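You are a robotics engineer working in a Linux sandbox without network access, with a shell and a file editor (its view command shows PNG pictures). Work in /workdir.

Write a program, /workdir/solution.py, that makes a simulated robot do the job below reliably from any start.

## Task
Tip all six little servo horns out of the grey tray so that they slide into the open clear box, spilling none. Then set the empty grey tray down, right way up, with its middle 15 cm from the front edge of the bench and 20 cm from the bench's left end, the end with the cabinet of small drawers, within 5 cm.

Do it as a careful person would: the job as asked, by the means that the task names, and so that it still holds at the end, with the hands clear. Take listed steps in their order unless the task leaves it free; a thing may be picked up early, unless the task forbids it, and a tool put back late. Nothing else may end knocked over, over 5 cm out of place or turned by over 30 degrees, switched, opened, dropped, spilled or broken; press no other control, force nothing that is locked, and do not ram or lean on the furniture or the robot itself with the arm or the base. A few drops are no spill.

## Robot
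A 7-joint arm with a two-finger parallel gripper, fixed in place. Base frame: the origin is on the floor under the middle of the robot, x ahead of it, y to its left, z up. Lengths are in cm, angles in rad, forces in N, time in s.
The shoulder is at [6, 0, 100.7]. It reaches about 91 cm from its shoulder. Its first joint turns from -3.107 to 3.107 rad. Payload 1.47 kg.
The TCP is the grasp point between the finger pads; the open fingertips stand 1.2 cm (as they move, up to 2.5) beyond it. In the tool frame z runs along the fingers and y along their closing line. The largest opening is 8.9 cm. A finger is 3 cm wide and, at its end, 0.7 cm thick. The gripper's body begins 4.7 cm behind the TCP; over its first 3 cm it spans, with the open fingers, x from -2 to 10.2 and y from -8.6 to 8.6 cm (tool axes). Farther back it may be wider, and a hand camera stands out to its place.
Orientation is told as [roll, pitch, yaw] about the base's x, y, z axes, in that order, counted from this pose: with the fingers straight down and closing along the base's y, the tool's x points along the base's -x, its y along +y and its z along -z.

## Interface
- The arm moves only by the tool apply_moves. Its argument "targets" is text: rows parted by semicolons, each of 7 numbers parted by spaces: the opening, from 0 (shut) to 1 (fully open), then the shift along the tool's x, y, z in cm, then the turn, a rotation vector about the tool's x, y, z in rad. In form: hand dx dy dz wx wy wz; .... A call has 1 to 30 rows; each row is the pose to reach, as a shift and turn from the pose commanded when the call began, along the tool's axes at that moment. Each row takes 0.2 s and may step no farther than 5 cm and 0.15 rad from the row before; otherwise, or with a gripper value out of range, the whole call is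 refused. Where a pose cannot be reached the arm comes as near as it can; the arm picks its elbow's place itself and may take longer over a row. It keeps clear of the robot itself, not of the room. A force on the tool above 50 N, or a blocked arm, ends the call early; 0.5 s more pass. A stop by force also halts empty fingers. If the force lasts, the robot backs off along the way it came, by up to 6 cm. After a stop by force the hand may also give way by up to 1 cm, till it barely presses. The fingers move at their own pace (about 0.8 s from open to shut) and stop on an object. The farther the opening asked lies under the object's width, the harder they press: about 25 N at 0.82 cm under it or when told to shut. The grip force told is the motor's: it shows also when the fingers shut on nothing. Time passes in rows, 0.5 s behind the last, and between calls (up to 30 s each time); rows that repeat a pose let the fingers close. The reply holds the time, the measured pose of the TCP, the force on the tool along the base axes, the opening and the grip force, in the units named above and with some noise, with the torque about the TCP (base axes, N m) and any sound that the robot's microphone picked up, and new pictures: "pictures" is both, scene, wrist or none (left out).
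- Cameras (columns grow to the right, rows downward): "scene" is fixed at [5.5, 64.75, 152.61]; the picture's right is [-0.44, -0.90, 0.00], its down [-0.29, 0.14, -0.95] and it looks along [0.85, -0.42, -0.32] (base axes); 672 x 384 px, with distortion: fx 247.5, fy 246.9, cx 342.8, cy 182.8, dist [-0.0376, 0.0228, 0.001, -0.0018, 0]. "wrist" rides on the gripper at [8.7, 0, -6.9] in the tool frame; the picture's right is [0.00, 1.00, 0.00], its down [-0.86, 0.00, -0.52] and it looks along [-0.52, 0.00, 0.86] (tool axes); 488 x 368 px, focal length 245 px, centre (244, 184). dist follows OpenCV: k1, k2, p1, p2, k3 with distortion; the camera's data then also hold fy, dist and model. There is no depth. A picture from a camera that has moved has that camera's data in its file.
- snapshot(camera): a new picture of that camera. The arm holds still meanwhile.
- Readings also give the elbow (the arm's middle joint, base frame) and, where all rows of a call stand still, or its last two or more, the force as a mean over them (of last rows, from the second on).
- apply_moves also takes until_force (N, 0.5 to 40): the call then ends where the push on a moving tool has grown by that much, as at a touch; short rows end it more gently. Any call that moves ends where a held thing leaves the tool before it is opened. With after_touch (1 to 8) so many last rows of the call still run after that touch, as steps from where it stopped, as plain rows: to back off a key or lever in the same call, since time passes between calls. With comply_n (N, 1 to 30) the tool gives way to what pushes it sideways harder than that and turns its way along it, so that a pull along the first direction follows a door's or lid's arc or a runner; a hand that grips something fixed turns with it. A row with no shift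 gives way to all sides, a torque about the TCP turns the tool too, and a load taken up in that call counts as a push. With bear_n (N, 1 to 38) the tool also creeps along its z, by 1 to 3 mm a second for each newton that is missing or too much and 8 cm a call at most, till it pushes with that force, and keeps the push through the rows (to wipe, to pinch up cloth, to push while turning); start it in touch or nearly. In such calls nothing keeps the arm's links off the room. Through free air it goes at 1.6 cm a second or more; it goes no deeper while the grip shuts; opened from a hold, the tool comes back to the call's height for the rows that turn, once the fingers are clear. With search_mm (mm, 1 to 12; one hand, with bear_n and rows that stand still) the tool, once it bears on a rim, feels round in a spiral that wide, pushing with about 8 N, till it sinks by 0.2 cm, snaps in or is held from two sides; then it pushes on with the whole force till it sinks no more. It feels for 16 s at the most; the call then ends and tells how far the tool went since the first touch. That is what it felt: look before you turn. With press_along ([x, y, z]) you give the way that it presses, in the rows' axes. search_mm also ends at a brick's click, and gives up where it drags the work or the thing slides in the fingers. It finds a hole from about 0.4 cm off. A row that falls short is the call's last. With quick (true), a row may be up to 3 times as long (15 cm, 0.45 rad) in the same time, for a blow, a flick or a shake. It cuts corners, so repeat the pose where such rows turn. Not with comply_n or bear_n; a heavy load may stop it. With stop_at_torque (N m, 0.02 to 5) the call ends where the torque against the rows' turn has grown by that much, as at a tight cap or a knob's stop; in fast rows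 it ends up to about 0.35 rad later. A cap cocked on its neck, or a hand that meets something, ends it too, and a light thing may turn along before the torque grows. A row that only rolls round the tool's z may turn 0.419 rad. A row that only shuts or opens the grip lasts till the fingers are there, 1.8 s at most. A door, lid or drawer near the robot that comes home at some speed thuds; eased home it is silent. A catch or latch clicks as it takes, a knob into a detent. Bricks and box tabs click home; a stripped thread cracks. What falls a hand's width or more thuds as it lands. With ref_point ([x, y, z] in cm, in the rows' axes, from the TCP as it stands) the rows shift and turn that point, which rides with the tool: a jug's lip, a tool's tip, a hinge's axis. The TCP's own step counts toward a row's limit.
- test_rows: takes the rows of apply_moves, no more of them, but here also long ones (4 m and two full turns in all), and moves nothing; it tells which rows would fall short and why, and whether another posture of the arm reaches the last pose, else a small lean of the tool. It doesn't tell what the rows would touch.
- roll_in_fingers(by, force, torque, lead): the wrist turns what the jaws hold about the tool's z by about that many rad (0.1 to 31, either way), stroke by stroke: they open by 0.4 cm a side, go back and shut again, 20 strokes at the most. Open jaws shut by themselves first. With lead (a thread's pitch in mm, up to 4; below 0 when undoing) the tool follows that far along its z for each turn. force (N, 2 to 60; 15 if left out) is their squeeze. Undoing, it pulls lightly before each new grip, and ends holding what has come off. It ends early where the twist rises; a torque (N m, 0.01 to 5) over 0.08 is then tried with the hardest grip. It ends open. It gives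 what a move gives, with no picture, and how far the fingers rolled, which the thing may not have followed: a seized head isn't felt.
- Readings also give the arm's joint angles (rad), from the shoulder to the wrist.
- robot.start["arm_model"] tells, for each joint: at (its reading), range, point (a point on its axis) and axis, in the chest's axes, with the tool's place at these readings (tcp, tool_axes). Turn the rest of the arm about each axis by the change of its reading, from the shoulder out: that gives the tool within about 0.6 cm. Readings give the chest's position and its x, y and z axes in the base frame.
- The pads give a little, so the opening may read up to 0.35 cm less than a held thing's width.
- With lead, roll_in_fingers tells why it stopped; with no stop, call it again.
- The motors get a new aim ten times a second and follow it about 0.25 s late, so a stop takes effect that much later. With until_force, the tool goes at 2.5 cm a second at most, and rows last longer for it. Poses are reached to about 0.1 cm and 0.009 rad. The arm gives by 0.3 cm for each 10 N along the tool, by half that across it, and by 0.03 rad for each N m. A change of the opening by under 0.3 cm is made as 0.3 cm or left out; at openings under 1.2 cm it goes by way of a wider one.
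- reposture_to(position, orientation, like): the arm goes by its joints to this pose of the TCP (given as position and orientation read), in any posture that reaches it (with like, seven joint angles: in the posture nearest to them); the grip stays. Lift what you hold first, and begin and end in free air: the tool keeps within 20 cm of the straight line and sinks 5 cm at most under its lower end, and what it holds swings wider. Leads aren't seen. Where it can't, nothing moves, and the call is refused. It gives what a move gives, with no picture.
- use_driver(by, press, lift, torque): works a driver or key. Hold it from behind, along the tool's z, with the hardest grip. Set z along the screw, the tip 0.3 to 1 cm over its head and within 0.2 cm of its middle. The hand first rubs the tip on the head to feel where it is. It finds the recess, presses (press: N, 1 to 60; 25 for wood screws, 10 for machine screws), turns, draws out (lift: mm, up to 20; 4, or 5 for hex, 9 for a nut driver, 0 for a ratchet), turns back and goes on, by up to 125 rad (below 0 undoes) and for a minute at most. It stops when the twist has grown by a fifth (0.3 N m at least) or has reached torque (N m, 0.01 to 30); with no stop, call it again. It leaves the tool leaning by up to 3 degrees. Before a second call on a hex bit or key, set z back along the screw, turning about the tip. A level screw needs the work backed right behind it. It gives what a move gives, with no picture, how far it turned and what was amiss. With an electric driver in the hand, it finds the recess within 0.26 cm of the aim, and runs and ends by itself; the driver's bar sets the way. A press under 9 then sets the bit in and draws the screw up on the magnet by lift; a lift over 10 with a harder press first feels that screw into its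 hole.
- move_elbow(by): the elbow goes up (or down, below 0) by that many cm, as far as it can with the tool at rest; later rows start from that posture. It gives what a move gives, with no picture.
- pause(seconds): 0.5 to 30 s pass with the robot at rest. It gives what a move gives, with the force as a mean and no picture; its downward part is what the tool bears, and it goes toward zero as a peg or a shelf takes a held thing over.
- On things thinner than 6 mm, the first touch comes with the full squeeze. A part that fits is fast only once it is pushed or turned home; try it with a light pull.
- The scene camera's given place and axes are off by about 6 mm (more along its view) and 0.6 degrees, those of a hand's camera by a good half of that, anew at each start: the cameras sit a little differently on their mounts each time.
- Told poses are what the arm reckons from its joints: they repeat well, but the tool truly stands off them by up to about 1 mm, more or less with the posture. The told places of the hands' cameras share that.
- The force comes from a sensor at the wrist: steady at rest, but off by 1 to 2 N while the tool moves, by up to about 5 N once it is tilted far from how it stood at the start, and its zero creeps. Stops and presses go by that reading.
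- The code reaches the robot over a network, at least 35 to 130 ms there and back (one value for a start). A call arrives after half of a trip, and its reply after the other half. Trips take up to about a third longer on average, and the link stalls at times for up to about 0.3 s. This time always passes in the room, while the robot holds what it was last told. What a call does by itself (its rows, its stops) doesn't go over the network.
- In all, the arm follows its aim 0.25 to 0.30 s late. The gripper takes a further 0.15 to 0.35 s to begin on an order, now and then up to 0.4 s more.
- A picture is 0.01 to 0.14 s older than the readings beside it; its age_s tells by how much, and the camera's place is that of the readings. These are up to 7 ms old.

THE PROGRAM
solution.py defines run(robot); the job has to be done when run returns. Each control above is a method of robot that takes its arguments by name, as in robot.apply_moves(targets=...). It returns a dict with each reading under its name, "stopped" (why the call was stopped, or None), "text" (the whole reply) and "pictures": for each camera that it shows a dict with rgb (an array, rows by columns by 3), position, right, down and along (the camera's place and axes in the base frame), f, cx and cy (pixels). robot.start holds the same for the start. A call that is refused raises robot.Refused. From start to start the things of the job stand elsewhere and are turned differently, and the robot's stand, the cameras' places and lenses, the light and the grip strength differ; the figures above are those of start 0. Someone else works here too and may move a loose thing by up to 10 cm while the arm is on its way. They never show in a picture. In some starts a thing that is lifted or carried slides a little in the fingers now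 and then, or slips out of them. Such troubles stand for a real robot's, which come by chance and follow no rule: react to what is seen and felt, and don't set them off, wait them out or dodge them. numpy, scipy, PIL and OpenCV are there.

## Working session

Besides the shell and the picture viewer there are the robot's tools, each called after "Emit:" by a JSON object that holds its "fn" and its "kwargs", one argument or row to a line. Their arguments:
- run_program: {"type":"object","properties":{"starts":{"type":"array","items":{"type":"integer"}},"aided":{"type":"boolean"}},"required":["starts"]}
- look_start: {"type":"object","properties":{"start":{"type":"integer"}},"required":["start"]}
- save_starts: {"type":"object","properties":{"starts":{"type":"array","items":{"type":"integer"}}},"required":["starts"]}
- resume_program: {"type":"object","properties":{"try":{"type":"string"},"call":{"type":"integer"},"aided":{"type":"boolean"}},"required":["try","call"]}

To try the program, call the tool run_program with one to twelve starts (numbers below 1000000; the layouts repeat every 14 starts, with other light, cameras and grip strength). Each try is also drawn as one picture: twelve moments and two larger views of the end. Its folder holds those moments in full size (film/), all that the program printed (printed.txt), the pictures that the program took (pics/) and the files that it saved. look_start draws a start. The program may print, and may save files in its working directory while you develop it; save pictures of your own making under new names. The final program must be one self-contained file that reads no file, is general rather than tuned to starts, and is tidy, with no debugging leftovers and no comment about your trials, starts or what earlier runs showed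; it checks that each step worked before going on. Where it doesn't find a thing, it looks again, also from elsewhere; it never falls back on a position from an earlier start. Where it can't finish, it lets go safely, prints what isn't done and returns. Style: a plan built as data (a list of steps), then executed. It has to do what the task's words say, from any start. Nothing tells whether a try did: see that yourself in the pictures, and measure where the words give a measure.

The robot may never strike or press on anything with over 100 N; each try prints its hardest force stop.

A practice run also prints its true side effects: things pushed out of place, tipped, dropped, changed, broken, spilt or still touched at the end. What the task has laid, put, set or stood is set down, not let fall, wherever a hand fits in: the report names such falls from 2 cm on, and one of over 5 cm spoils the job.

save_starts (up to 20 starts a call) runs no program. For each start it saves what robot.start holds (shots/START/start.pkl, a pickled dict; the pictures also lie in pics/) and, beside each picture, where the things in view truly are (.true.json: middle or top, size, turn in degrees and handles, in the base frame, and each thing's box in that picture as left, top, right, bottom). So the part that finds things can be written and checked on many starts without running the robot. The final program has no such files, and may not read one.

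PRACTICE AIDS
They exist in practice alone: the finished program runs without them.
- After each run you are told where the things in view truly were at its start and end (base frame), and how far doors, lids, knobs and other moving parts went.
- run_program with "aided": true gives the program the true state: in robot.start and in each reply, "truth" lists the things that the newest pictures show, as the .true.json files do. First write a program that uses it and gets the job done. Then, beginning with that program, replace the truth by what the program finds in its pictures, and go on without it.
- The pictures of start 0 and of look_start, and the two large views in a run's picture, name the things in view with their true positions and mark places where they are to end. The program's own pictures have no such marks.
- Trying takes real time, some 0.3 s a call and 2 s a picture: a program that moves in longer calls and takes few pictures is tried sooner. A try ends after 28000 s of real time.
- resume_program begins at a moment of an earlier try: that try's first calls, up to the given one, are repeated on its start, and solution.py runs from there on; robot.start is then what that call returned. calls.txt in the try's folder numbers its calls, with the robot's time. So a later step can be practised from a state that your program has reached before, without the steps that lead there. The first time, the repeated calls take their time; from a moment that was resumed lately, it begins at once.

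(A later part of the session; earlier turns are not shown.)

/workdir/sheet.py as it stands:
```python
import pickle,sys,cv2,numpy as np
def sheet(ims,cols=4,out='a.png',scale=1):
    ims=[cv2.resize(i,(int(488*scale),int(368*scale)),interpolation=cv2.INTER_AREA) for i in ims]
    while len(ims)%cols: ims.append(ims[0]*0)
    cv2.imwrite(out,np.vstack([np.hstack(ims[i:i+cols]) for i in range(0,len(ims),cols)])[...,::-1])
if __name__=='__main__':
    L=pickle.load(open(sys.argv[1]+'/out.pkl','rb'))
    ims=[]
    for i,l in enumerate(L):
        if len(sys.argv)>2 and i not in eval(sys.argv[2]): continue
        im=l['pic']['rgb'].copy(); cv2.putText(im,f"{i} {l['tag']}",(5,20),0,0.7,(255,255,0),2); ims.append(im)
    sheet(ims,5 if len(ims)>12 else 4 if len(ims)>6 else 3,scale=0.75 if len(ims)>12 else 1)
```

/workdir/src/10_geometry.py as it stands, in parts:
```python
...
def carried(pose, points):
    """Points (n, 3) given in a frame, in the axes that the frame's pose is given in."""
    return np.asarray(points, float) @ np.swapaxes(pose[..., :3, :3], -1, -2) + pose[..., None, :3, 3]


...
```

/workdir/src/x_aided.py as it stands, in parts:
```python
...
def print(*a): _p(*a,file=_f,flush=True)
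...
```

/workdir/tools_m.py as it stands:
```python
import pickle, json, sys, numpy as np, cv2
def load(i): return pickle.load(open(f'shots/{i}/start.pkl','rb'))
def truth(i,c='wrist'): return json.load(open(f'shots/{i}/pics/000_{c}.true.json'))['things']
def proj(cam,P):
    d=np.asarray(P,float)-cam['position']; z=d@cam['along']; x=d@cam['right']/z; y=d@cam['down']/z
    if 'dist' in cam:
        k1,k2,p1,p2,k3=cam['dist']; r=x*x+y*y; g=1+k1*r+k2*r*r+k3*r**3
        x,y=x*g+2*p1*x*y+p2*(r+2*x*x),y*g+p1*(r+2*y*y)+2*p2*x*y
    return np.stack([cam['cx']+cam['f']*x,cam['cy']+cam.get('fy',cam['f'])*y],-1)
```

Emit:
{"fn": "run_program", "kwargs": {
  "starts": [1,2,3,4,5,6,7,8,9,10,11,12],
  "aided": true
}}

```text
start 1: the program ran to its end; ended at 32 s after 25 calls; force stops 0; side effects: tray horns is still touched; picture: runs/004_start1/film.png
truly, at the start (base frame, cm): horn tray middle [65.0, -2.0, 81.1], turned 0.0 degrees; spares box middle [57.3, -14.6, 83.0], turned -173.0 degrees; workbench front strip top [62.5, -60.0, 80.0], turned -90.0 degrees
truly, at the end (base frame, cm): horn tray middle [56.6, -9.2, 90.9], turned -47.0 degrees; spares box middle [57.3, -14.6, 83.0], turned -173.0 degrees; single servo horn middle [53.0, -8.8, 90.5], turned -26.0 degrees; double servo horn middle [55.8, -11.7, 90.0], turned 0.0 degrees; cross servo horn middle [59.2, -14.9, 89.5], turned 25.0 degrees; single servo horn middle [55.7, -4.5, 91.1], turned 49.0 degrees; double servo horn middle [58.6, -8.2, 90.4], turned 74.0 degrees; cross servo horn middle [62.0, -11.5, 89.9], turned 99.0 degrees; workbench front strip top [62.5, -60.0, 80.0], turned -90.0 degrees; battery pack middle [80.8, -4.2, 80.7], turned -104.0 degrees; battery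 pack middle [83.5, -10.0, 82.9], turned -80.0 degrees; parts scale tare button middle [80.4, 12.0, 81.9], slid to -0.0 (shut 0.0, open 0.2); battery pack middle [84.4, 3.9, 80.7], turned -81.0 degrees; store button middle [93.4, -4.3, 82.8], slid to -0.0 (shut 0.0, open 0.2); parts scale middle [89.0, 17.5, 80.9], turned -90.0 degrees; battery charger middle [97.0, -4.0, 82.5], turned -90.0 degrees
truly, parts that move: parts scale tare button slides from 0 (shut) to 2 (open) mm: -0 at the start, -0 to -0 on the way, -0 at the end; store button slides from 0 (shut) to 2 (open) mm: -0 at the start, -0 to -0 on the way, -0 at the end
TROUBLE box held the arm fell short of its aim

start 2: the program ran to its end; ended at 68 s after 42 calls; force stops 0; side effects: none; picture: runs/004_start2/film.png
truly, at the start (base frame, cm): horn tray middle [67.1, 2.2, 81.1], turned 2.0 degrees; spares box middle [70.6, -15.3, 83.0], turned 119.0 degrees; cross servo horn middle [71.8, 0.1, 80.6], turned 72.0 degrees; double servo horn middle [67.0, 4.4, 80.6], turned 122.0 degrees; cross servo horn middle [71.6, 4.5, 80.6], turned 147.0 degrees; workbench front strip top [67.5, -55.0, 80.0], turned -90.0 degrees
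truly, at the end (base frame, cm): horn tray middle [70.2, 15.0, 81.1], turned 0.0 degrees; spares box middle [70.6, -15.3, 83.0], turned 119.0 degrees; single servo horn middle [66.9, -12.2, 80.6], turned -32.0 degrees; double servo horn middle [69.6, -14.2, 80.6], turned -70.0 degrees; cross servo horn middle [71.8, -16.8, 80.7], turned -99.0 degrees; single servo horn middle [67.6, -13.3, 80.6], turned 149.0 degrees; double servo horn middle [72.8, -16.7, 80.6], turned -87.0 degrees; cross servo horn middle [69.8, -19.1, 80.6], turned -33.0 degrees; workbench front strip top [67.5, -55.0, 80.0], turned -90.0 degrees; brass standoff middle [84.7, -26.7, 80.2], turned -50.0 degrees; servo holder middle [88.5, -19.0, 80.8], turned -90.0 degrees; battery pack middle [88.5, -5.0, 82.9], turned -80.0 degrees; battery pack middle [85.8, 0.8, 80.7], turned -104.0 degrees; small nylon gear middle [88.0, -33.0, 80.4], turned -90.0 degrees; lid middle [67.0, -45.0, 80.8], turned -90.0 degrees; battery pack middle [89.4, 8.9, 80.7], turned -81.0 degrees
truly, parts that move: parts scale tare button slides from 0 (shut) to 2 (open) mm: -0 at the start, -0 to -0 on the way, -0 at the end; pulse knob turns from 0 (shut) to 270 (open) degrees: 67.5 at the start, 67.5 to 67.5 on the way, 67.5 at the end; store button slides from 0 (shut) to 2 (open) mm: -0 at the start, -0 to -0 on the way, -0 at the end; charge button slides from 0 (shut) to 2 (open) mm: -0 at the start, -0 to -0 on the way, -0 at the end; centre button slides from 0 (shut) to 2 (open) mm: -0 at the start, -0 to -0 on the way, -0 at the end; sweep button slides from 0 (shut) to 2 (open) mm: -0 at the start, -0 to -0 on the way, -0 at the end; tester power switch turns from 0 (shut) to 24 (open) degrees: -0 at the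 start, -0 to -0 on the way, -0 at the end

start 3: the program ran to its end; ended at 62 s after 39 calls; force stops 0; side effects: none; picture: runs/004_start3/film.png
truly, at the start (base frame, cm): horn tray middle [56.9, -2.0, 81.1], turned -54.0 degrees; spares box middle [62.0, -19.9, 83.0], turned -161.0 degrees; double servo horn middle [55.1, -3.3, 80.6], turned -9.0 degrees; cross servo horn middle [57.8, -7.0, 80.6], turned 16.0 degrees; cross servo horn middle [61.4, -4.4, 80.6], turned 91.0 degrees; workbench front strip top [57.5, -55.0, 80.0], turned -90.0 degrees
truly, at the end (base frame, cm): horn tray middle [58.5, 6.7, 81.1], turned -23.0 degrees; spares box middle [62.0, -19.9, 83.0], turned -161.0 degrees; workbench front strip top [57.5, -55.0, 80.0], turned -90.0 degrees; parts scale tare button middle [75.4, 17.0, 81.9], slid to -0.0 (shut 0.0, open 0.2); battery pack middle [75.8, 0.8, 80.7], turned -104.0 degrees; battery pack middle [79.4, 8.9, 80.7], turned -81.0 degrees; battery pack middle [78.5, -5.0, 82.9], turned -80.0 degrees; parts scale middle [84.0, 22.5, 80.9], turned -90.0 degrees; servo holder middle [78.5, -19.0, 80.8], turned -90.0 degrees; battery charger middle [92.0, 1.0, 82.5], turned -90.0 degrees
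truly, parts that move: centre button slides from 0 (shut) to 2 (open) mm: -0 at the start, -0 to -0 on the way, -0 at the end; sweep button slides from 0 (shut) to 2 (open) mm: -0 at the start, -0 to -0 on the way, -0 at the end; tester power switch turns from 0 (shut) to 24 (open) degrees: -0 at the start, -0 to -0 on the way, -0 at the end; pulse knob turns from 0 (shut) to 270 (open) degrees: 67.5 at the start, 67.5 to 67.5 on the way, 67.5 at the end; parts scale tare button slides from 0 (shut) to 2 (open) mm: -0 at the start, -0 to -0 on the way, -0 at the end
TROUBLE back stopped in row 10: the held thing left the tool; the commanded pose is now the measured one

start 4: the program ran to its end; ended at 66 s after 43 calls; force stops 0; side effects: none; picture: runs/004_start4/film.png
truly, at the start (base frame, cm): horn tray middle [63.4, -9.1, 81.1], turned -68.0 degrees; spares box middle [67.9, -29.1, 83.0], turned 73.0 degrees; double servo horn middle [61.4, -9.9, 80.6], turned -23.0 degrees; cross servo horn middle [63.1, -14.2, 80.6], turned 2.0 degrees; double servo horn middle [65.4, -8.3, 80.6], turned 52.0 degrees; cross servo horn middle [67.2, -12.5, 80.6], turned 77.0 degrees; workbench front strip top [62.5, -60.0, 80.0], turned -90.0 degrees
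truly, at the end (base frame, cm): horn tray middle [65.8, 10.0, 81.1], turned 0.0 degrees; spares box middle [67.9, -29.1, 83.0], turned 73.0 degrees; single servo horn middle [66.9, -25.7, 80.6], turned -45.0 degrees; double servo horn middle [66.3, -24.2, 80.8], turned 60.0 degrees; cross servo horn middle [67.0, -31.5, 80.7], turned 159.0 degrees; single servo horn middle [68.1, -24.0, 80.5], turned 48.0 degrees; double servo horn middle [66.4, -30.7, 80.7], turned -97.0 degrees; cross servo horn middle [67.6, -30.0, 80.6], turned 2.0 degrees; workbench front strip top [62.5, -60.0, 80.0], turned -90.0 degrees; brass standoff middle [79.7, -31.7, 80.2], turned -50.0 degrees; servo holder middle [83.5, -24.0, 80.8], turned -90.0 degrees; lid middle [62.0, -50.0, 80.8], turned -90.0 degrees; small nylon gear middle [83.0, -38.0, 80.4], turned -90.0 degrees; battery pack middle [83.5, -10.0, 82.9], turned -80.0 degrees; battery pack middle [80.8, -4.2, 80.7], turned -104.0 degrees; power bank middle [81.1, -56.3, 80.7], turned -85.0 degrees
truly, parts that move: store button slides from 0 (shut) to 2 (open) mm: -0 at the start, -0 to -0 on the way, -0 at the end; centre button slides from 0 (shut) to 2 (open) mm: -0 at the start, -0 to -0 on the way, -0 at the end; sweep button slides from 0 (shut) to 2 (open) mm: -0 at the start, -0 to -0 on the way, -0 at the end; tester power switch turns from 0 (shut) to 24 (open) degrees: -0 at the start, -0 to -0 on the way, -0 at the end; pulse knob turns from 0 (shut) to 270 (open) degrees: 67.5 at the start, 67.5 to 67.5 on the way, 67.5 at the end; charge button slides from 0 (shut) to 2 (open) mm: -0 at the start, -0 to -0 on the way, -0 at the end; parts scale tare button slides from 0 (shut) to 2 (open) mm: -0 at the start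, -0 to -0 on the way, -0 at the end

start 5: the program ran to its end; ended at 64 s after 43 calls; force stops 0; side effects: none; picture: runs/004_start5/film.png
truly, at the start (base frame, cm): horn tray middle [65.0, -11.7, 81.1], turned 21.0 degrees; spares box middle [65.0, -25.0, 83.0], turned 0.0 degrees; cross servo horn middle [70.1, -12.1, 80.6], turned 91.0 degrees; workbench front strip top [62.5, -60.0, 80.0], turned -90.0 degrees
truly, at the end (base frame, cm): horn tray middle [64.9, 10.0, 81.1], turned 0.0 degrees; spares box middle [65.0, -25.0, 83.0], turned 0.0 degrees; single servo horn middle [66.8, -27.1, 80.6], turned 113.0 degrees; double servo horn middle [66.4, -24.2, 80.6], turned -89.0 degrees; cross servo horn middle [64.0, -25.5, 80.6], turned 93.0 degrees; single servo horn middle [69.3, -25.4, 80.7], turned 163.0 degrees; double servo horn middle [61.3, -25.2, 80.6], turned 79.0 degrees; cross servo horn middle [62.2, -27.2, 80.6], turned 14.0 degrees; workbench front strip top [62.5, -60.0, 80.0], turned -90.0 degrees; brass standoff middle [79.7, -31.7, 80.2], turned -50.0 degrees; servo holder middle [83.5, -24.0, 80.8], turned -90.0 degrees; lid middle [62.0, -50.0, 80.8], turned -90.0 degrees; small nylon gear middle [83.0, -38.0, 80.4], turned -90.0 degrees; battery pack middle [83.5, -10.0, 82.9], turned -80.0 degrees; battery pack middle [80.8, -4.2, 80.7], turned -104.0 degrees; tester power switch middle [98.4, -21.1, 83.0], turned to -0.0 degrees (shut 0.0, open 24.0)
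truly, parts that move: centre button slides from 0 (shut) to 2 (open) mm: -0 at the start, -0 to -0 on the way, -0 at the end; sweep button slides from 0 (shut) to 2 (open) mm: -0 at the start, -0 to -0 on the way, -0 at the end; parts scale tare button slides from 0 (shut) to 2 (open) mm: -0 at the start, -0 to -0 on the way, -0 at the end; store button slides from 0 (shut) to 2 (open) mm: -0 at the start, -0 to -0 on the way, -0 at the end; charge button slides from 0 (shut) to 2 (open) mm: -0 at the start, -0 to -0 on the way, -0 at the end; tester power switch turns from 0 (shut) to 24 (open) degrees: -0 at the start, -0 to -0 on the way, -0 at the end

start 6: the program ran to its end; ended at 61 s after 42 calls; force stops 0; side effects: none; picture: runs/004_start6/film.png
truly, at the start (base frame, cm): horn tray middle [56.5, -0.8, 81.1], turned -115.0 degrees; spares box middle [56.2, -22.8, 83.0], turned 120.0 degrees; double servo horn middle [54.5, 0.1, 80.6], turned -70.0 degrees; cross servo horn middle [52.6, -4.0, 80.6], turned -45.0 degrees; cross servo horn middle [56.5, -5.9, 80.6], turned 30.0 degrees; workbench front strip top [57.5, -55.0, 80.0], turned -90.0 degrees
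truly, at the end (base frame, cm): horn tray middle [60.0, 15.0, 81.1], turned 0.0 degrees; spares box middle [58.3, -22.1, 83.0], turned 131.0 degrees; single servo horn middle [59.4, -26.2, 80.6], turned -165.0 degrees; double servo horn middle [58.4, -23.5, 80.9], turned -135.0 degrees; cross servo horn middle [58.2, -22.1, 80.8], turned -167.0 degrees; single servo horn middle [55.0, -22.6, 80.6], turned -63.0 degrees; double servo horn middle [57.5, -24.1, 80.6], turned 102.0 degrees; cross servo horn middle [58.6, -24.8, 80.9], turned 19.0 degrees; workbench front strip top [57.5, -55.0, 80.0], turned -90.0 degrees; lid middle [57.0, -45.0, 80.8], turned -90.0 degrees; brass standoff middle [74.7, -26.7, 80.2], turned -50.0 degrees; servo holder middle [78.5, -19.0, 80.8], turned -90.0 degrees; battery pack middle [78.5, -5.0, 82.9], turned -80.0 degrees; battery pack middle [75.8, 0.8, 80.7], turned -104.0 degrees; power bank middle [76.1, -51.3, 80.7], turned -85.0 degrees; big speed controller middle [83.5, -47.1, 80.5], turned -63.0 degrees
truly, parts that move: sweep button slides from 0 (shut) to 2 (open) mm: -0 at the start, -0 to -0 on the way, -0 at the end; store button slides from 0 (shut) to 2 (open) mm: -0 at the start, -0 to -0 on the way, -0 at the end; centre button slides from 0 (shut) to 2 (open) mm: -0 at the start, -0 to -0 on the way, -0 at the end; pulse knob turns from 0 (shut) to 270 (open) degrees: 67.5 at the start, 67.5 to 67.5 on the way, 67.5 at the end; tester power switch turns from 0 (shut) to 24 (open) degrees: -0 at the start, -0 to -0 on the way, -0 at the end; parts scale tare button slides from 0 (shut) to 2 (open) mm: -0 at the start, -0 to -0 on the way, -0 at the end

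start 7: the program ran to its end; ended at 70 s after 44 calls; force stops 0; side effects: none; picture: runs/004_start7/film.png
truly, at the start (base frame, cm): horn tray middle [62.5, -1.9, 81.1], turned -61.0 degrees; spares box middle [53.9, -22.5, 83.0], turned -124.0 degrees; cross servo horn middle [62.8, -7.0, 80.6], turned 9.0 degrees; workbench front strip top [57.5, -55.0, 80.0], turned -90.0 degrees
truly, at the end (base frame, cm): spares box middle [53.9, -22.5, 83.0], turned -124.0 degrees; single servo horn middle [56.0, -22.1, 80.6], turned 162.0 degrees; double servo horn middle [53.2, -23.9, 80.6], turned 173.0 degrees; cross servo horn middle [51.9, -21.0, 80.6], turned -104.0 degrees; single servo horn middle [57.0, -18.2, 80.7], turned -36.0 degrees; double servo horn middle [49.6, -24.3, 80.6], turned -116.0 degrees; cross servo horn middle [52.5, -21.4, 80.9], turned -61.0 degrees; workbench front strip top [57.5, -55.0, 80.0], turned -90.0 degrees; lid middle [57.0, -45.0, 80.8], turned -90.0 degrees; brass standoff middle [74.7, -26.7, 80.2], turned -50.0 degrees; servo holder middle [78.5, -19.0, 80.8], turned -90.0 degrees; small nylon gear middle [78.0, -33.0, 80.4], turned -90.0 degrees; battery pack middle [75.8, 0.8, 80.7], turned -104.0 degrees; power bank middle [76.1, -51.3, 80.7], turned -85.0 degrees; big speed controller middle [83.5, -47.1, 80.5], turned -63.0 degrees
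truly, parts that move: parts scale tare button slides from 0 (shut) to 2 (open) mm: -0 at the start, -0 to -0 on the way, -0 at the end; tester power switch turns from 0 (shut) to 24 (open) degrees: -0 at the start, -0 to -0 on the way, -0 at the end; store button slides from 0 (shut) to 2 (open) mm: -0 at the start, -0 to -0 on the way, -0 at the end; pulse knob turns from 0 (shut) to 270 (open) degrees: 67.5 at the start, 67.5 to 67.5 on the way, 67.5 at the end

start 8: the program ran to its end; ended at 68 s after 44 calls; force stops 0; side effects: none; picture: runs/004_start8/film.png
truly, at the start (base frame, cm): horn tray middle [71.4, -1.3, 81.1], turned -5.0 degrees; spares box middle [58.6, -21.9, 83.0], turned -90.0 degrees; cross servo horn middle [75.8, -3.9, 80.6], turned 65.0 degrees; workbench front strip top [67.5, -55.0, 80.0], turned -90.0 degrees
truly, at the end (base frame, cm): horn tray middle [70.0, 15.1, 81.1], turned 0.0 degrees; spares box middle [58.6, -21.9, 83.0], turned -90.0 degrees; single servo horn middle [57.5, -22.1, 80.6], turned 116.0 degrees; double servo horn middle [58.2, -19.4, 80.6], turned -62.0 degrees; cross servo horn middle [59.6, -25.3, 80.7], turned 58.0 degrees; single servo horn middle [56.8, -26.7, 80.6], turned -59.0 degrees; double servo horn middle [56.5, -24.1, 80.6], turned 110.0 degrees; cross servo horn middle [59.7, -23.0, 80.7], turned -74.0 degrees; lid middle [67.0, -45.0, 80.8], turned -90.0 degrees; servo holder middle [88.5, -19.0, 80.8], turned -90.0 degrees; battery pack middle [88.5, -5.0, 82.9], turned -80.0 degrees; battery pack middle [85.8, 0.8, 80.7], turned -104.0 degrees
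truly, parts that move: parts scale tare button slides from 0 (shut) to 2 (open) mm: -0 at the start, -0 to -0 on the way, -0 at the end; pulse knob turns from 0 (shut) to 270 (open) degrees: 67.5 at the start, 67.5 to 67.5 on the way, 67.5 at the end; sweep button slides from 0 (shut) to 2 (open) mm: -0 at the start, -0 to -0 on the way, -0 at the end

start 9: the program ran to its end; ended at 68 s after 44 calls; force stops 0; side effects: none; picture: runs/004_start9/film.png
truly, at the start (base frame, cm): horn tray middle [65.4, 10.3, 81.1], turned 6.0 degrees; spares box middle [63.9, -12.3, 83.0], turned -81.0 degrees; double servo horn middle [65.2, 12.5, 80.6], turned 126.0 degrees; cross servo horn middle [69.7, 13.0, 80.6], turned 151.0 degrees; workbench front strip top [62.5, -50.0, 80.0], turned -90.0 degrees
truly, at the end (base frame, cm): horn tray middle [65.1, 20.0, 81.1], turned 0.0 degrees; spares box middle [63.9, -12.3, 83.0], turned -81.0 degrees; single servo horn middle [62.7, -8.2, 80.5], turned 151.0 degrees; double servo horn middle [62.5, -12.4, 80.6], turned -168.0 degrees; cross servo horn middle [63.4, -11.7, 80.8], turned -62.0 degrees; single servo horn middle [63.3, -16.5, 80.6], turned -161.0 degrees; double servo horn middle [62.1, -15.0, 80.6], turned 136.0 degrees; cross servo horn middle [63.2, -13.0, 80.7], turned 21.0 degrees; brass standoff middle [79.7, -21.7, 80.2], turned -50.0 degrees; servo holder middle [83.5, -14.0, 80.8], turned -90.0 degrees; battery pack middle [83.5, 0.0, 82.9], turned -80.0 degrees; lid middle [62.0, -40.0, 80.8], turned -90.0 degrees; battery pack middle [80.8, 5.8, 80.7], turned -104.0 degrees; small nylon gear middle [83.0, -28.0, 80.4], turned -90.0 degrees; battery pack middle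 [84.4, 13.9, 80.7], turned -81.0 degrees; power bank middle [81.1, -46.3, 80.7], turned -85.0 degrees
truly, parts that move: store button slides from 0 (shut) to 2 (open) mm: -0 at the start, -0 to -0 on the way, -0 at the end; charge button slides from 0 (shut) to 2 (open) mm: -0 at the start, -0 to -0 on the way, -0 at the end; parts scale tare button slides from 0 (shut) to 2 (open) mm: -0 at the start, -0 to -0 on the way, -0 at the end; tester power switch turns from 0 (shut) to 24 (open) degrees: -0 at the start, -0 to -0 on the way, -0 at the end

start 10: the program crashed; ended at 53 s after 35 calls; force stops 0; side effects: tray horns tipped; tray horns is still touched; picture: runs/004_start10/film.png
truly, at the start (base frame, cm): horn tray middle [66.6, 4.0, 81.1], turned -108.0 degrees; spares box middle [67.0, -14.7, 83.0], turned 85.0 degrees; cross servo horn middle [63.1, 0.3, 80.6], turned -38.0 degrees; double servo horn middle [68.7, 3.3, 80.6], turned 12.0 degrees; cross servo horn middle [67.3, -1.1, 80.6], turned 37.0 degrees; workbench front strip top [62.5, -50.0, 80.0], turned -90.0 degrees
truly, at the end (base frame, cm): horn tray middle [72.4, -13.7, 94.1], turned 87.0 degrees; spares box middle [67.2, -14.8, 83.0], turned 85.0 degrees; single servo horn middle [67.9, -14.4, 80.6], turned 76.0 degrees; double servo horn middle [67.2, -13.7, 80.6], turned 153.0 degrees; workbench front strip top [62.5, -50.0, 80.0], turned -90.0 degrees; brass standoff middle [79.7, -21.7, 80.2], turned -50.0 degrees; servo holder middle [83.5, -14.0, 80.8], turned -90.0 degrees; battery pack middle [83.5, 0.0, 82.9], turned -80.0 degrees; centre button middle [96.6, -14.5, 83.0], slid to -0.0 (shut 0.0, open 0.2); sweep button middle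 [96.6, -18.5, 83.0], slid to -0.0 (shut 0.0, open 0.2); battery pack middle [80.8, 5.8, 80.7], turned -104.0 degrees; tester power switch middle [98.4, -11.1, 83.0], turned to -0.0 degrees (shut 0.0, open 24.0); pulse knob middle [98.7, -25.5, 83.3], turned to 67.5 degrees (shut 0.0, open 270.0); lid middle [62.0, -40.0, 80.8], turned -90.0 degrees; big speed controller middle [88.5, -42.1, 80.5], turned -63.0 degrees; charge button middle [93.4, 8.9, 82.8], slid to -0.0 (shut 0.0, open 0.2)
truly, parts that move: tester power switch turns from 0 (shut) to 24 (open) degrees: -0 at the start, -0 to -0 on the way, -0 at the end; parts scale tare button slides from 0 (shut) to 2 (open) mm: -0 at the start, -0 to -0 on the way, -0 at the end; charge button slides from 0 (shut) to 2 (open) mm: -0 at the start, -0 to -0 on the way, -0 at the end; pulse knob turns from 0 (shut) to 270 (open) degrees: 67.5 at the start, 67.5 to 67.5 on the way, 67.5 at the end; centre button slides from 0 (shut) to 2 (open) mm: -0 at the start, -0 to -0 on the way, -0 at the end; store button slides from 0 (shut) to 2 (open) mm: -0 at the start, -0 to -0 on the way, -0 at the end; sweep button slides from 0 (shut) to 2 (open) mm: -0 at the start, -0 to -0 on the way, -0 at the end
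look short the arm fell short of its aim
Traceback (most recent call last):
  File "solution.py", line 390, in run
    arm.drive(tipped(p.side,through(S[::-1],(6,6,8)))@grip,4,0.14); snap('back')
    ~~~~~~~~~^^^^^^^^^^^^^^^^^^^^^^^^^^^^^^^^^^^^^^^^^^^^^^^^^^^^^
  File "solution.py", line 316, in drive
    stopped = self.send(batch)
  File "solution.py", line 305, in send
    self.reading = self.robot.apply_moves(targets=self.rows(poses), **options)
                   ~~~~~~~~~~~~~~~~~~~~~~^^^^^^^^^^^^^^^^^^^^^^^^^^^^^^^^^^^^^
Refused: row 1 steps farther than a row can; nothing moved

start 11: the program ran to its end; ended at 62 s after 43 calls; force stops 0; side effects: none; picture: runs/004_start11/film.png
truly, at the start (base frame, cm): horn tray middle [67.6, -10.6, 81.1], turned -171.0 degrees; spares box middle [60.6, -34.4, 83.0], turned -9.0 degrees; cross servo horn middle [62.7, -9.2, 80.6], turned -101.0 degrees; cross servo horn middle [63.4, -13.5, 80.6], turned -26.0 degrees; workbench front strip top [62.5, -60.0, 80.0], turned -90.0 degrees
truly, at the end (base frame, cm): horn tray middle [65.0, 10.1, 81.1], turned -179.0 degrees; spares box middle [60.6, -34.4, 83.0], turned -9.0 degrees; single servo horn middle [60.2, -36.4, 80.5], turned 78.0 degrees; double servo horn middle [56.6, -31.9, 80.6], turned 171.0 degrees; cross servo horn middle [64.8, -35.5, 80.6], turned -18.0 degrees; single servo horn middle [60.9, -31.8, 80.6], turned 166.0 degrees; double servo horn middle [58.3, -31.1, 80.6], turned 168.0 degrees; cross servo horn middle [61.0, -33.0, 80.6], turned 135.0 degrees; workbench front strip top [62.5, -60.0, 80.0], turned -90.0 degrees; lid middle [62.0, -50.0, 80.8], turned -90.0 degrees; brass standoff middle [79.7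, -31.7, 80.2], turned -50.0 degrees; small nylon gear middle [83.0, -38.0, 80.4], turned -90.0 degrees; servo holder middle [83.5, -24.0, 80.8], turned -90.0 degrees; battery pack middle [83.5, -10.0, 82.9], turned -80.0 degrees; power bank middle [81.1, -56.3, 80.7], turned -85.0 degrees; battery pack middle [80.8, -4.2, 80.7], turned -104.0 degrees
truly, parts that move: parts scale tare button slides from 0 (shut) to 2 (open) mm: -0 at the start, -0 to -0 on the way, -0 at the end; pulse knob turns from 0 (shut) to 270 (open) degrees: 67.5 at the start, 67.5 to 67.5 on the way, 67.5 at the end
TROUBLE done the arm fell short of its aim

start 12: the program ran to its end; ended at 25 s after 22 calls; force stops 0; side effects: none; picture: runs/004_start12/film.png
truly, at the start (base frame, cm): horn tray middle [54.5, 16.2, 81.1], turned -99.0 degrees; spares box middle [61.8, -3.5, 83.0], turned 97.0 degrees; double servo horn middle [52.3, 16.5, 80.6], turned -54.0 degrees; cross servo horn middle [51.6, 12.0, 80.6], turned -29.0 degrees; double servo horn middle [56.7, 15.9, 80.6], turned 21.0 degrees; cross servo horn middle [56.0, 11.3, 80.6], turned 46.0 degrees; workbench front strip top [62.5, -50.0, 80.0], turned -90.0 degrees
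truly, at the end (base frame, cm): horn tray middle [52.5, 17.7, 81.1], turned -98.0 degrees; spares box middle [61.8, -3.5, 83.0], turned 97.0 degrees; single servo horn middle [55.2, 21.5, 80.8], turned 176.0 degrees; double servo horn middle [50.0, 18.1, 80.6], turned -78.0 degrees; cross servo horn middle [52.4, 14.1, 80.6], turned -84.0 degrees; single servo horn middle [56.6, 20.5, 80.5], turned -139.0 degrees; double servo horn middle [54.8, 16.4, 80.6], turned 109.0 degrees; cross servo horn middle [52.0, 17.1, 80.6], turned -88.0 degrees; workbench front strip top [62.5, -50.0, 80.0], turned -90.0 degrees; battery pack middle [83.5, 0.0, 82.9], turned -80.0 degrees; parts scale middle [89.0, 27.5, 80.9], turned -90.0 degrees
truly, parts that move: parts scale tare button slides from 0 (shut) to 2 (open) mm: -0 at the start, -0 to -0 on the way, -0 at the end
TROUBLE lifted stopped in row 4: the held thing left the tool; the commanded pose is now the measured one
```

```bash
cd /workdir; cat > inhand.py <<'E'
import sys,pickle,re
for f in ['00_head','10_geometry']: exec(open(f'src/{f}.py').read())
np.set_printoptions(precision=2,suppress=True,linewidth=170)
for d in sys.argv[1:]:
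    try: L=pickle.load(open(d+'/out.pkl','rb'))
    except Exception: continue
    print(d)
    for l in L:
        T={t['name']:t for t in l['truth']}; r=l['reading']
        s=f"  {l['tag']:9s} t{r['time_s']:5.1f} w{r['width']:.2f} g{r['grip_force']:.0f}"
        if 'horn tray' in T and r['width']<1: 
            t=T['horn tray']; s+=f" inhand {carried(np.linalg.inv(l['tool']),[t['centre']])[0]} tilt {t['tilt']}"
        elif 'horn tray' in T: s+=f" tray {T['horn tray']['centre']}"
        if 'spares box' in T: s+=f" box {T['spares box']['centre'][:2]} {T['spares box']['yaw']}"
        print(s)
E
python3 inhand.py runs/004_start{3,4,6,12}; grep -A14 TROUBLE runs/004_start{1,11,12}/log.txt | grep -E "TROUBLE|joint ang|reach|sound|heard|position: \[[1-9]" | cut -c1-260; grep -B1 -A0 "box held" runs/004_start1/log.txt; grep -E "^[0-9i].*\[" runs/004_start{1,10}/log.txt | cut -c1-150
```

```text
runs/004_start3
  survey    t  3.4 w8.88 g0 tray [56.9, -2.0, 81.1] box [62.0, -19.9] -161.0
  survey    t  6.1 w8.88 g0 tray [56.9, -2.0, 81.1] box [62.0, -19.9] -161.0
  box       t  8.1 w8.88 g0 tray [56.9, -2.0, 81.1] box [62.0, -19.9] -161.0
  tray      t 10.8 w8.88 g0 tray [56.9, -2.0, 81.1] box [62.0, -19.9] -161.0
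  above     t 14.3 w1.81 g0 tray [56.9, -2.0, 81.1] box [62.0, -19.9] -161.0
  above2    t 15.8 w1.81 g0 tray [56.9, -2.0, 81.1] box [62.0, -19.9] -161.0
  gripped   t 22.7 w0.27 g25 inhand [ 0.91 -4.91  4.23] tilt 0 box [62.0, -19.9] -161.0
  lifted    t 24.6 w0.27 g25 inhand [ 0.87 -4.86  4.19] tilt 0 box [62.0, -19.9] -161.0
  box held  t 28.5 w0.27 g25 inhand [ 0.88 -4.88  4.29] tilt 0 box [62.0, -19.9] -161.0
  over      t 32.1 w0.27 g25 inhand [ 0.81 -4.83  4.34] tilt 13 box [62.0, -19.9] -161.0
  tilt 50   t 40.1 w0.27 g25 inhand [ 0.85 -4.76  4.31] tilt 53 box [62.0, -19.9] -161.0
  tilt 85   t 43.7 w0.27 g25 inhand [ 0.69 -4.71  4.28] tilt 87 box [62.0, -19.9] -161.0
  tilt 106  t 46.8 w0.27 g24 inhand [ 0.67 -4.8   4.34] tilt 108 box [62.0, -19.9] -161.0
  tilt 130  t 50.3 w0.27 g25 inhand [ 0.67 -4.85  4.39] tilt 133 box [62.0, -19.9] -161.0
  back      t 58.7 w0.32 g25 inhand [ 0.61 -4.92  4.62] tilt 15 box [62.0, -19.9] -161.0
  trouble   t 61.4 w0.00 g22 inhand [-5.91  1.88  9.81] tilt 0 box [62.0, -19.9] -161.0
  trouble   t 61.4 w0.00 g22 inhand [-5.91  1.88  9.81] tilt 0 box [62.0, -19.9] -161.0
runs/004_start4
  survey    t  3.9 w8.89 g0 tray [63.4, -9.1, 81.1] box [67.9, -29.1] 73.0
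  survey    t  5.7 w8.89 g0 tray [63.4, -9.1, 81.1] box [67.9, -29.1] 73.0
  box       t  8.4 w8.89 g0 tray [63.4, -9.1, 81.1] box [67.9, -29.1] 73.0
  tray      t 10.8 w8.89 g0 tray [63.4, -9.1, 81.1] box [67.9, -29.1] 73.0
  above     t 14.5 w1.75 g0 tray [63.4, -9.1, 81.1] box [67.9, -29.1] 73.0
  above2    t 16.6 w1.75 g0 tray [63.4, -9.1, 81.1] box [67.9, -29.1] 73.0
  gripped   t 22.9 w0.28 g22 inhand [0.95 4.79 4.24] tilt 0 box [67.9, -29.1] 73.0
  lifted    t 24.6 w0.28 g22 inhand [0.93 4.86 4.32] tilt 0 box [67.9, -29.1] 73.0
  box held  t 28.8 w0.32 g22 inhand [0.94 4.88 4.2 ] tilt 0 box [67.9, -29.1] 73.0
  over      t 32.1 w0.28 g22 inhand [0.94 4.81 4.28] tilt 10 box [67.9, -29.1] 73.0
  tilt 50   t 36.0 w0.28 g22 inhand [1.03 4.87 4.3 ] tilt 50 box [67.9, -29.1] 73.0
  tilt 85   t 39.8 w0.28 g22 inhand [0.93 4.85 4.25] tilt 85 box [67.9, -29.1] 73.0
  tilt 106  t 42.7 w0.28 g22 inhand [0.98 4.91 4.26] tilt 106 box [67.9, -29.1] 73.0
  tilt 130  t 46.0 w0.28 g22 inhand [1.3  4.82 4.34] tilt 128 box [67.9, -29.1] 73.0
  back      t 52.6 w0.28 g22 inhand [1.64 4.86 4.61] tilt 7 box [67.9, -29.1] 73.0
  pre set   t 56.2 w0.28 g22 inhand [1.75 4.78 4.64] tilt 4 box [67.9, -29.1] 73.0
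  done      t 62.7 w1.78 g0 tray [65.8, 10.0, 81.1] box [67.9, -29.1] 73.0
  box end   t 65.5 w8.89 g0 tray [65.8, 10.0, 81.1] box [67.9, -29.1] 73.0
runs/004_start6
  survey    t  3.1 w8.89 g0 tray [56.5, -0.8, 81.1] box [56.2, -22.8] 120.0
  survey    t  4.8 w8.89 g0 tray [56.5, -0.8, 81.1] box [56.2, -22.8] 120.0
  box       t  6.5 w8.89 g0 tray [56.5, -0.8, 81.1] box [56.2, -22.8] 120.0
  tray      t  8.4 w8.89 g0 tray [56.5, -0.8, 81.1] box [56.2, -22.8] 120.0
  above     t 13.5 w1.76 g0 tray [56.5, -0.8, 81.1] box [56.2, -22.8] 120.0
  above2    t 14.9 w1.76 g0 tray [56.5, -0.8, 81.1] box [56.2, -22.8] 120.0
  gripped   t 21.2 w0.29 g24 inhand [1.02 4.84 4.3 ] tilt 0 box [56.2, -22.8] 120.0
  lifted    t 23.0 w0.29 g25 inhand [1.05 4.89 4.3 ] tilt 0 box [56.2, -22.8] 120.0
  box held  t 26.7 w0.29 g26 inhand [0.05 4.82 5.08] tilt 13 box [56.2, -22.8] 120.0
  over      t 30.2 w0.29 g25 inhand [0.15 4.76 5.08] tilt 22 box [56.3, -22.8] 120.0
  tilt 50   t 34.2 w0.33 g25 inhand [0.12 4.81 4.98] tilt 60 box [58.2, -22.2] 131.0
  tilt 85   t 37.7 w0.29 g25 inhand [0.15 4.76 5.01] tilt 95 box [58.3, -22.1] 131.0
  tilt 106  t 40.6 w0.29 g25 inhand [0.1  4.92 5.09] tilt 116 box [58.3, -22.1] 131.0
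  tilt 130  t 44.0 w0.33 g25 inhand [0.15 4.79 5.05] tilt 140 box [58.3, -22.1] 131.0
  back      t 48.9 w0.29 g25 inhand [0.25 4.83 5.04] tilt 19 box [58.3, -22.1] 131.0
  pre set   t 53.3 w0.29 g25 inhand [0.44 4.84 4.94] tilt 4 box [58.3, -22.1] 131.0
  done      t 58.5 w1.80 g0 tray [60.0, 15.0, 81.1] box [58.3, -22.1] 131.0
  box end   t 61.2 w8.89 g0 tray [60.0, 15.0, 81.1] box [58.3, -22.1] 131.0
runs/004_start12
  survey    t  3.7 w8.88 g0 tray [54.5, 16.2, 81.1] box [61.8, -3.5] 97.0
  survey    t  5.6 w8.88 g0 tray [54.5, 16.2, 81.1] box [61.8, -3.5] 97.0
  box       t  7.3 w8.88 g0 tray [54.5, 16.2, 81.1] box [61.8, -3.5] 97.0
  tray      t  9.2 w8.88 g0 tray [54.5, 16.2, 81.1] box [61.8, -3.5] 97.0
  above     t 13.9 w1.75 g0 tray [54.5, 16.2, 81.1] box [61.8, -3.5] 97.0
  above2    t 15.3 w1.75 g0 tray [54.5, 16.2, 81.1] box [61.8, -3.5] 97.0
  gripped   t 21.7 w0.28 g25 inhand [ 1.04 -4.84  4.29] tilt 0 box [61.8, -3.5] 97.0
  lifted    t 23.4 w0.28 g24 inhand [ 1.12 -4.78  4.3 ] tilt 0 box [61.8, -3.5] 97.0
  trouble   t 25.0 w0.00 g23 inhand [-5.86 -2.62  9.62] tilt 0 box [61.8, -3.5] 97.0
  trouble   t 25.0 w0.00 g23 inhand [-5.86 -2.62  9.62] tilt 0 box [61.8, -3.5] 97.0
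runs/004_start1/log.txt:TROUBLE the arm fell short of its aim time_s: 31.3
runs/004_start1/log.txt-position: [57.65, -3.54, 94.06]
runs/004_start1/log.txt-joint angles: [1.056, 1.473, -1.955, 1.93, -1.676, -1.236, 3.061]
runs/004_start1/log.txt-out of reach, approached as far as the arm can: row 19 (row 19: joint 7 at its end (1 is at the shoulder); short by 0.4 cm and 0.017 rad)
runs/004_start11/log.txt:TROUBLE the arm fell short of its aim time_s: 62.2
runs/004_start11/log.txt-position: [57.02, -31.72, 96.64]
runs/004_start11/log.txt-joint angles: [-1.29, 1.41, 1.958, 1.33, 1.597, -1.424, -3.06]
runs/004_start11/log.txt-out of reach, approached as far as the arm can: row 9 (row 9: joint 7 at its end (1 is at the shoulder); short by 2.5 cm and 0.017 rad)
runs/004_start12/log.txt:TROUBLE stopped in row 4: the held thing left the tool; the commanded pose is now the measured one time_s: 25.0
runs/004_start12/log.txt-position: [50.33, 20.65, 92.07]
runs/004_start12/log.txt-joint angles: [0.215, 0.663, 0.66, 1.449, -0.764, 1.874, 2.684]
      cross servo horn [69.6, 0.2, 82.5] 145.0 180
box held t 25.8 w 0.28 g 25.2 F [-0.4, 1.0, -0.9] q [-0.387  0.246 -0.541  2.236 -1.684 -0.707  1.059]
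runs/004_start1/log.txt:2.643817645764136 [-89.90539586 -83.         -83.         -83.        ]
runs/004_start10/log.txt:inf [ -48.36820095  -98.35774066 -215.         -215.        ]
```

```bash
cd /workdir; cat > t_col.py <<'E'
import pickle,glob,cv2,numpy as np
from tools_m import proj
from sheet import sheet
np.set_printoptions(precision=2,suppress=True,linewidth=170)
ims=[]
for d in sorted(glob.glob('runs/004_start*')):
    try: L=pickle.load(open(d+'/out.pkl','rb'))
    except Exception: continue
    for l in (L[0],L[2]):
        c=l['pic']; T={t['name']:t for t in L[0]['truth']}
        im=cv2.GaussianBlur(c['rgb'].astype(np.float32),(0,0),1.0)+8
        ch=np.log(im[...,0]/im[...,2]); lum=np.log(im.mean(2)); gm=np.log(im[...,1]**2/im[...,0]/im[...,2])
        b=T['workbench front strip']['top']
        def at(P):
            u=proj(c,P).astype(int); u=np.clip(u,3,[484,364]); s=np.s_[u[1]-3:u[1]+4,u[0]-3:u[0]+4]
            return np.array([np.median(ch[s]),np.median(lum[s]),np.median(gm[s])])
        w=np.median([at([b[0]+dx,y,80]) for dx in (-10,-5,0,5,10) for y in range(-35,25,5)],axis=0)
        print(d[-7:],l['tag'][:3],'wood',w,'tray',at(T['horn tray']['centre'])-w,'box',at(T['spares box']['centre'])-w,'floor',at([b[0]-16,-20,80])-w)
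        if d[-2:] in('t2','t5','t7','12'):
            ims.append(c['rgb']); ims.append(cv2.cvtColor(np.clip((w[0]-ch)*300+40,0,255).astype(np.uint8),cv2.COLOR_GRAY2RGB))
sheet(ims,4,scale=0.9)
E
python3 t_col.py
```

```text
_start1 sur wood [0.15 4.86 0.04] tray [-0.34 -0.04 -0.06] box [-0.15 -0.1  -0.03] floor [-0.18 -0.34 -0.01]
_start1 box wood [0.15 4.9  0.04] tray [-0.35  0.12 -0.06] box [-0.14 -0.01 -0.03] floor [-0.22 -0.13 -0.03]
start11 sur wood [0.1  4.94 0.08] tray [-0.36 -0.03 -0.06] box [-0.17  0.08 -0.04] floor [-0.19 -0.33 -0.01]
start11 box wood [-0.04  5.05  0.05] tray [-0.22  0.12 -0.04] box [ 0.01  0.05 -0.  ] floor [-0.07 -1.33 -0.01]
start12 sur wood [0.23 5.05 0.06] tray [-0.34  0.19 -0.06] box [-0.12  0.   -0.02] floor [-0.15 -0.35 -0.  ]
start12 box wood [0.22 4.95 0.05] tray [-0.33  0.13 -0.06] box [-0.11 -0.03 -0.02] floor [-0.13 -1.51 -0.01]
_start2 sur wood [0.13 4.88 0.08] tray [-0.36  0.09 -0.07] box [-0.14 -0.01 -0.03] floor [-0.18 -0.37 -0.01]
_start2 box wood [0.11 4.92 0.08] tray [-0.34  0.22 -0.06] box [-0.11  0.03 -0.02] floor [-0.19 -0.13 -0.01]
_start3 sur wood [0.24 4.88 0.11] tray [-0.34  0.07 -0.06] box [-0.14 -0.01 -0.02] floor [-0.14 -0.37 -0.01]
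_start3 box wood [0.25 4.93 0.11] tray [-0.35  0.19 -0.07] box [-0.12  0.01 -0.02] floor [-0.27 -0.68 -0.04]
_start4 sur wood [0.23 5.04 0.09] tray [-0.36 -0.1  -0.07] box [-0.16  0.06 -0.04] floor [-0.17 -0.33 -0.02]
_start4 box wood [0.16 5.14 0.07] tray [-0.28  0.17 -0.06] box [-0.06  0.02 -0.01] floor [-0.14 -1.54 -0.01]
_start5 sur wood [0.2  5.04 0.05] tray [-0.34 -0.05 -0.04] box [-0.14  0.03 -0.03] floor [-0.19 -0.33 -0.01]
_start5 box wood [0.19 4.98 0.05] tray [-0.34  0.14 -0.06] box [-0.12 -0.03 -0.02] floor [-0.27 -0.89 -0.04]
_start6 sur wood [0.19 5.03 0.05] tray [-0.33  0.1  -0.06] box [-0.14 -0.01 -0.03] floor [-0.14 -0.37 -0.  ]
_start6 box wood [0.16 4.88 0.04] tray [-0.31  0.1  -0.06] box [-0.08  0.04 -0.01] floor [-0.22 -0.76 -0.03]
_start7 sur wood [0.14 5.03 0.09] tray [-0.34  0.05 -0.07] box [-0.15 -0.02 -0.03] floor [-0.16 -0.37 -0.01]
_start7 box wood [0.14 4.99 0.09] tray [-0.34  0.08 -0.06] box [-0.13  0.05 -0.02] floor [-0.26 -0.79 -0.04]
_start8 sur wood [0.23 5.02 0.08] tray [-0.36  0.1  -0.07] box [-0.15 -0.04 -0.03] floor [-0.17 -0.41 -0.02]
_start8 box wood [0.25 5.08 0.08] tray [-0.38  0.09 -0.06] box [-0.14  0.01 -0.03] floor [-0.27  0.06 -0.04]
_start9 sur wood [0.18 4.95 0.07] tray [-0.35  0.18 -0.06] box [-0.13 -0.02 -0.02] floor [-0.14 -0.32 -0.  ]
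_start9 box wood [0.14 4.88 0.06] tray [-0.31  0.16 -0.06] box [-0.09  0.05 -0.01] floor [-0.16 -0.25 -0.01]
```

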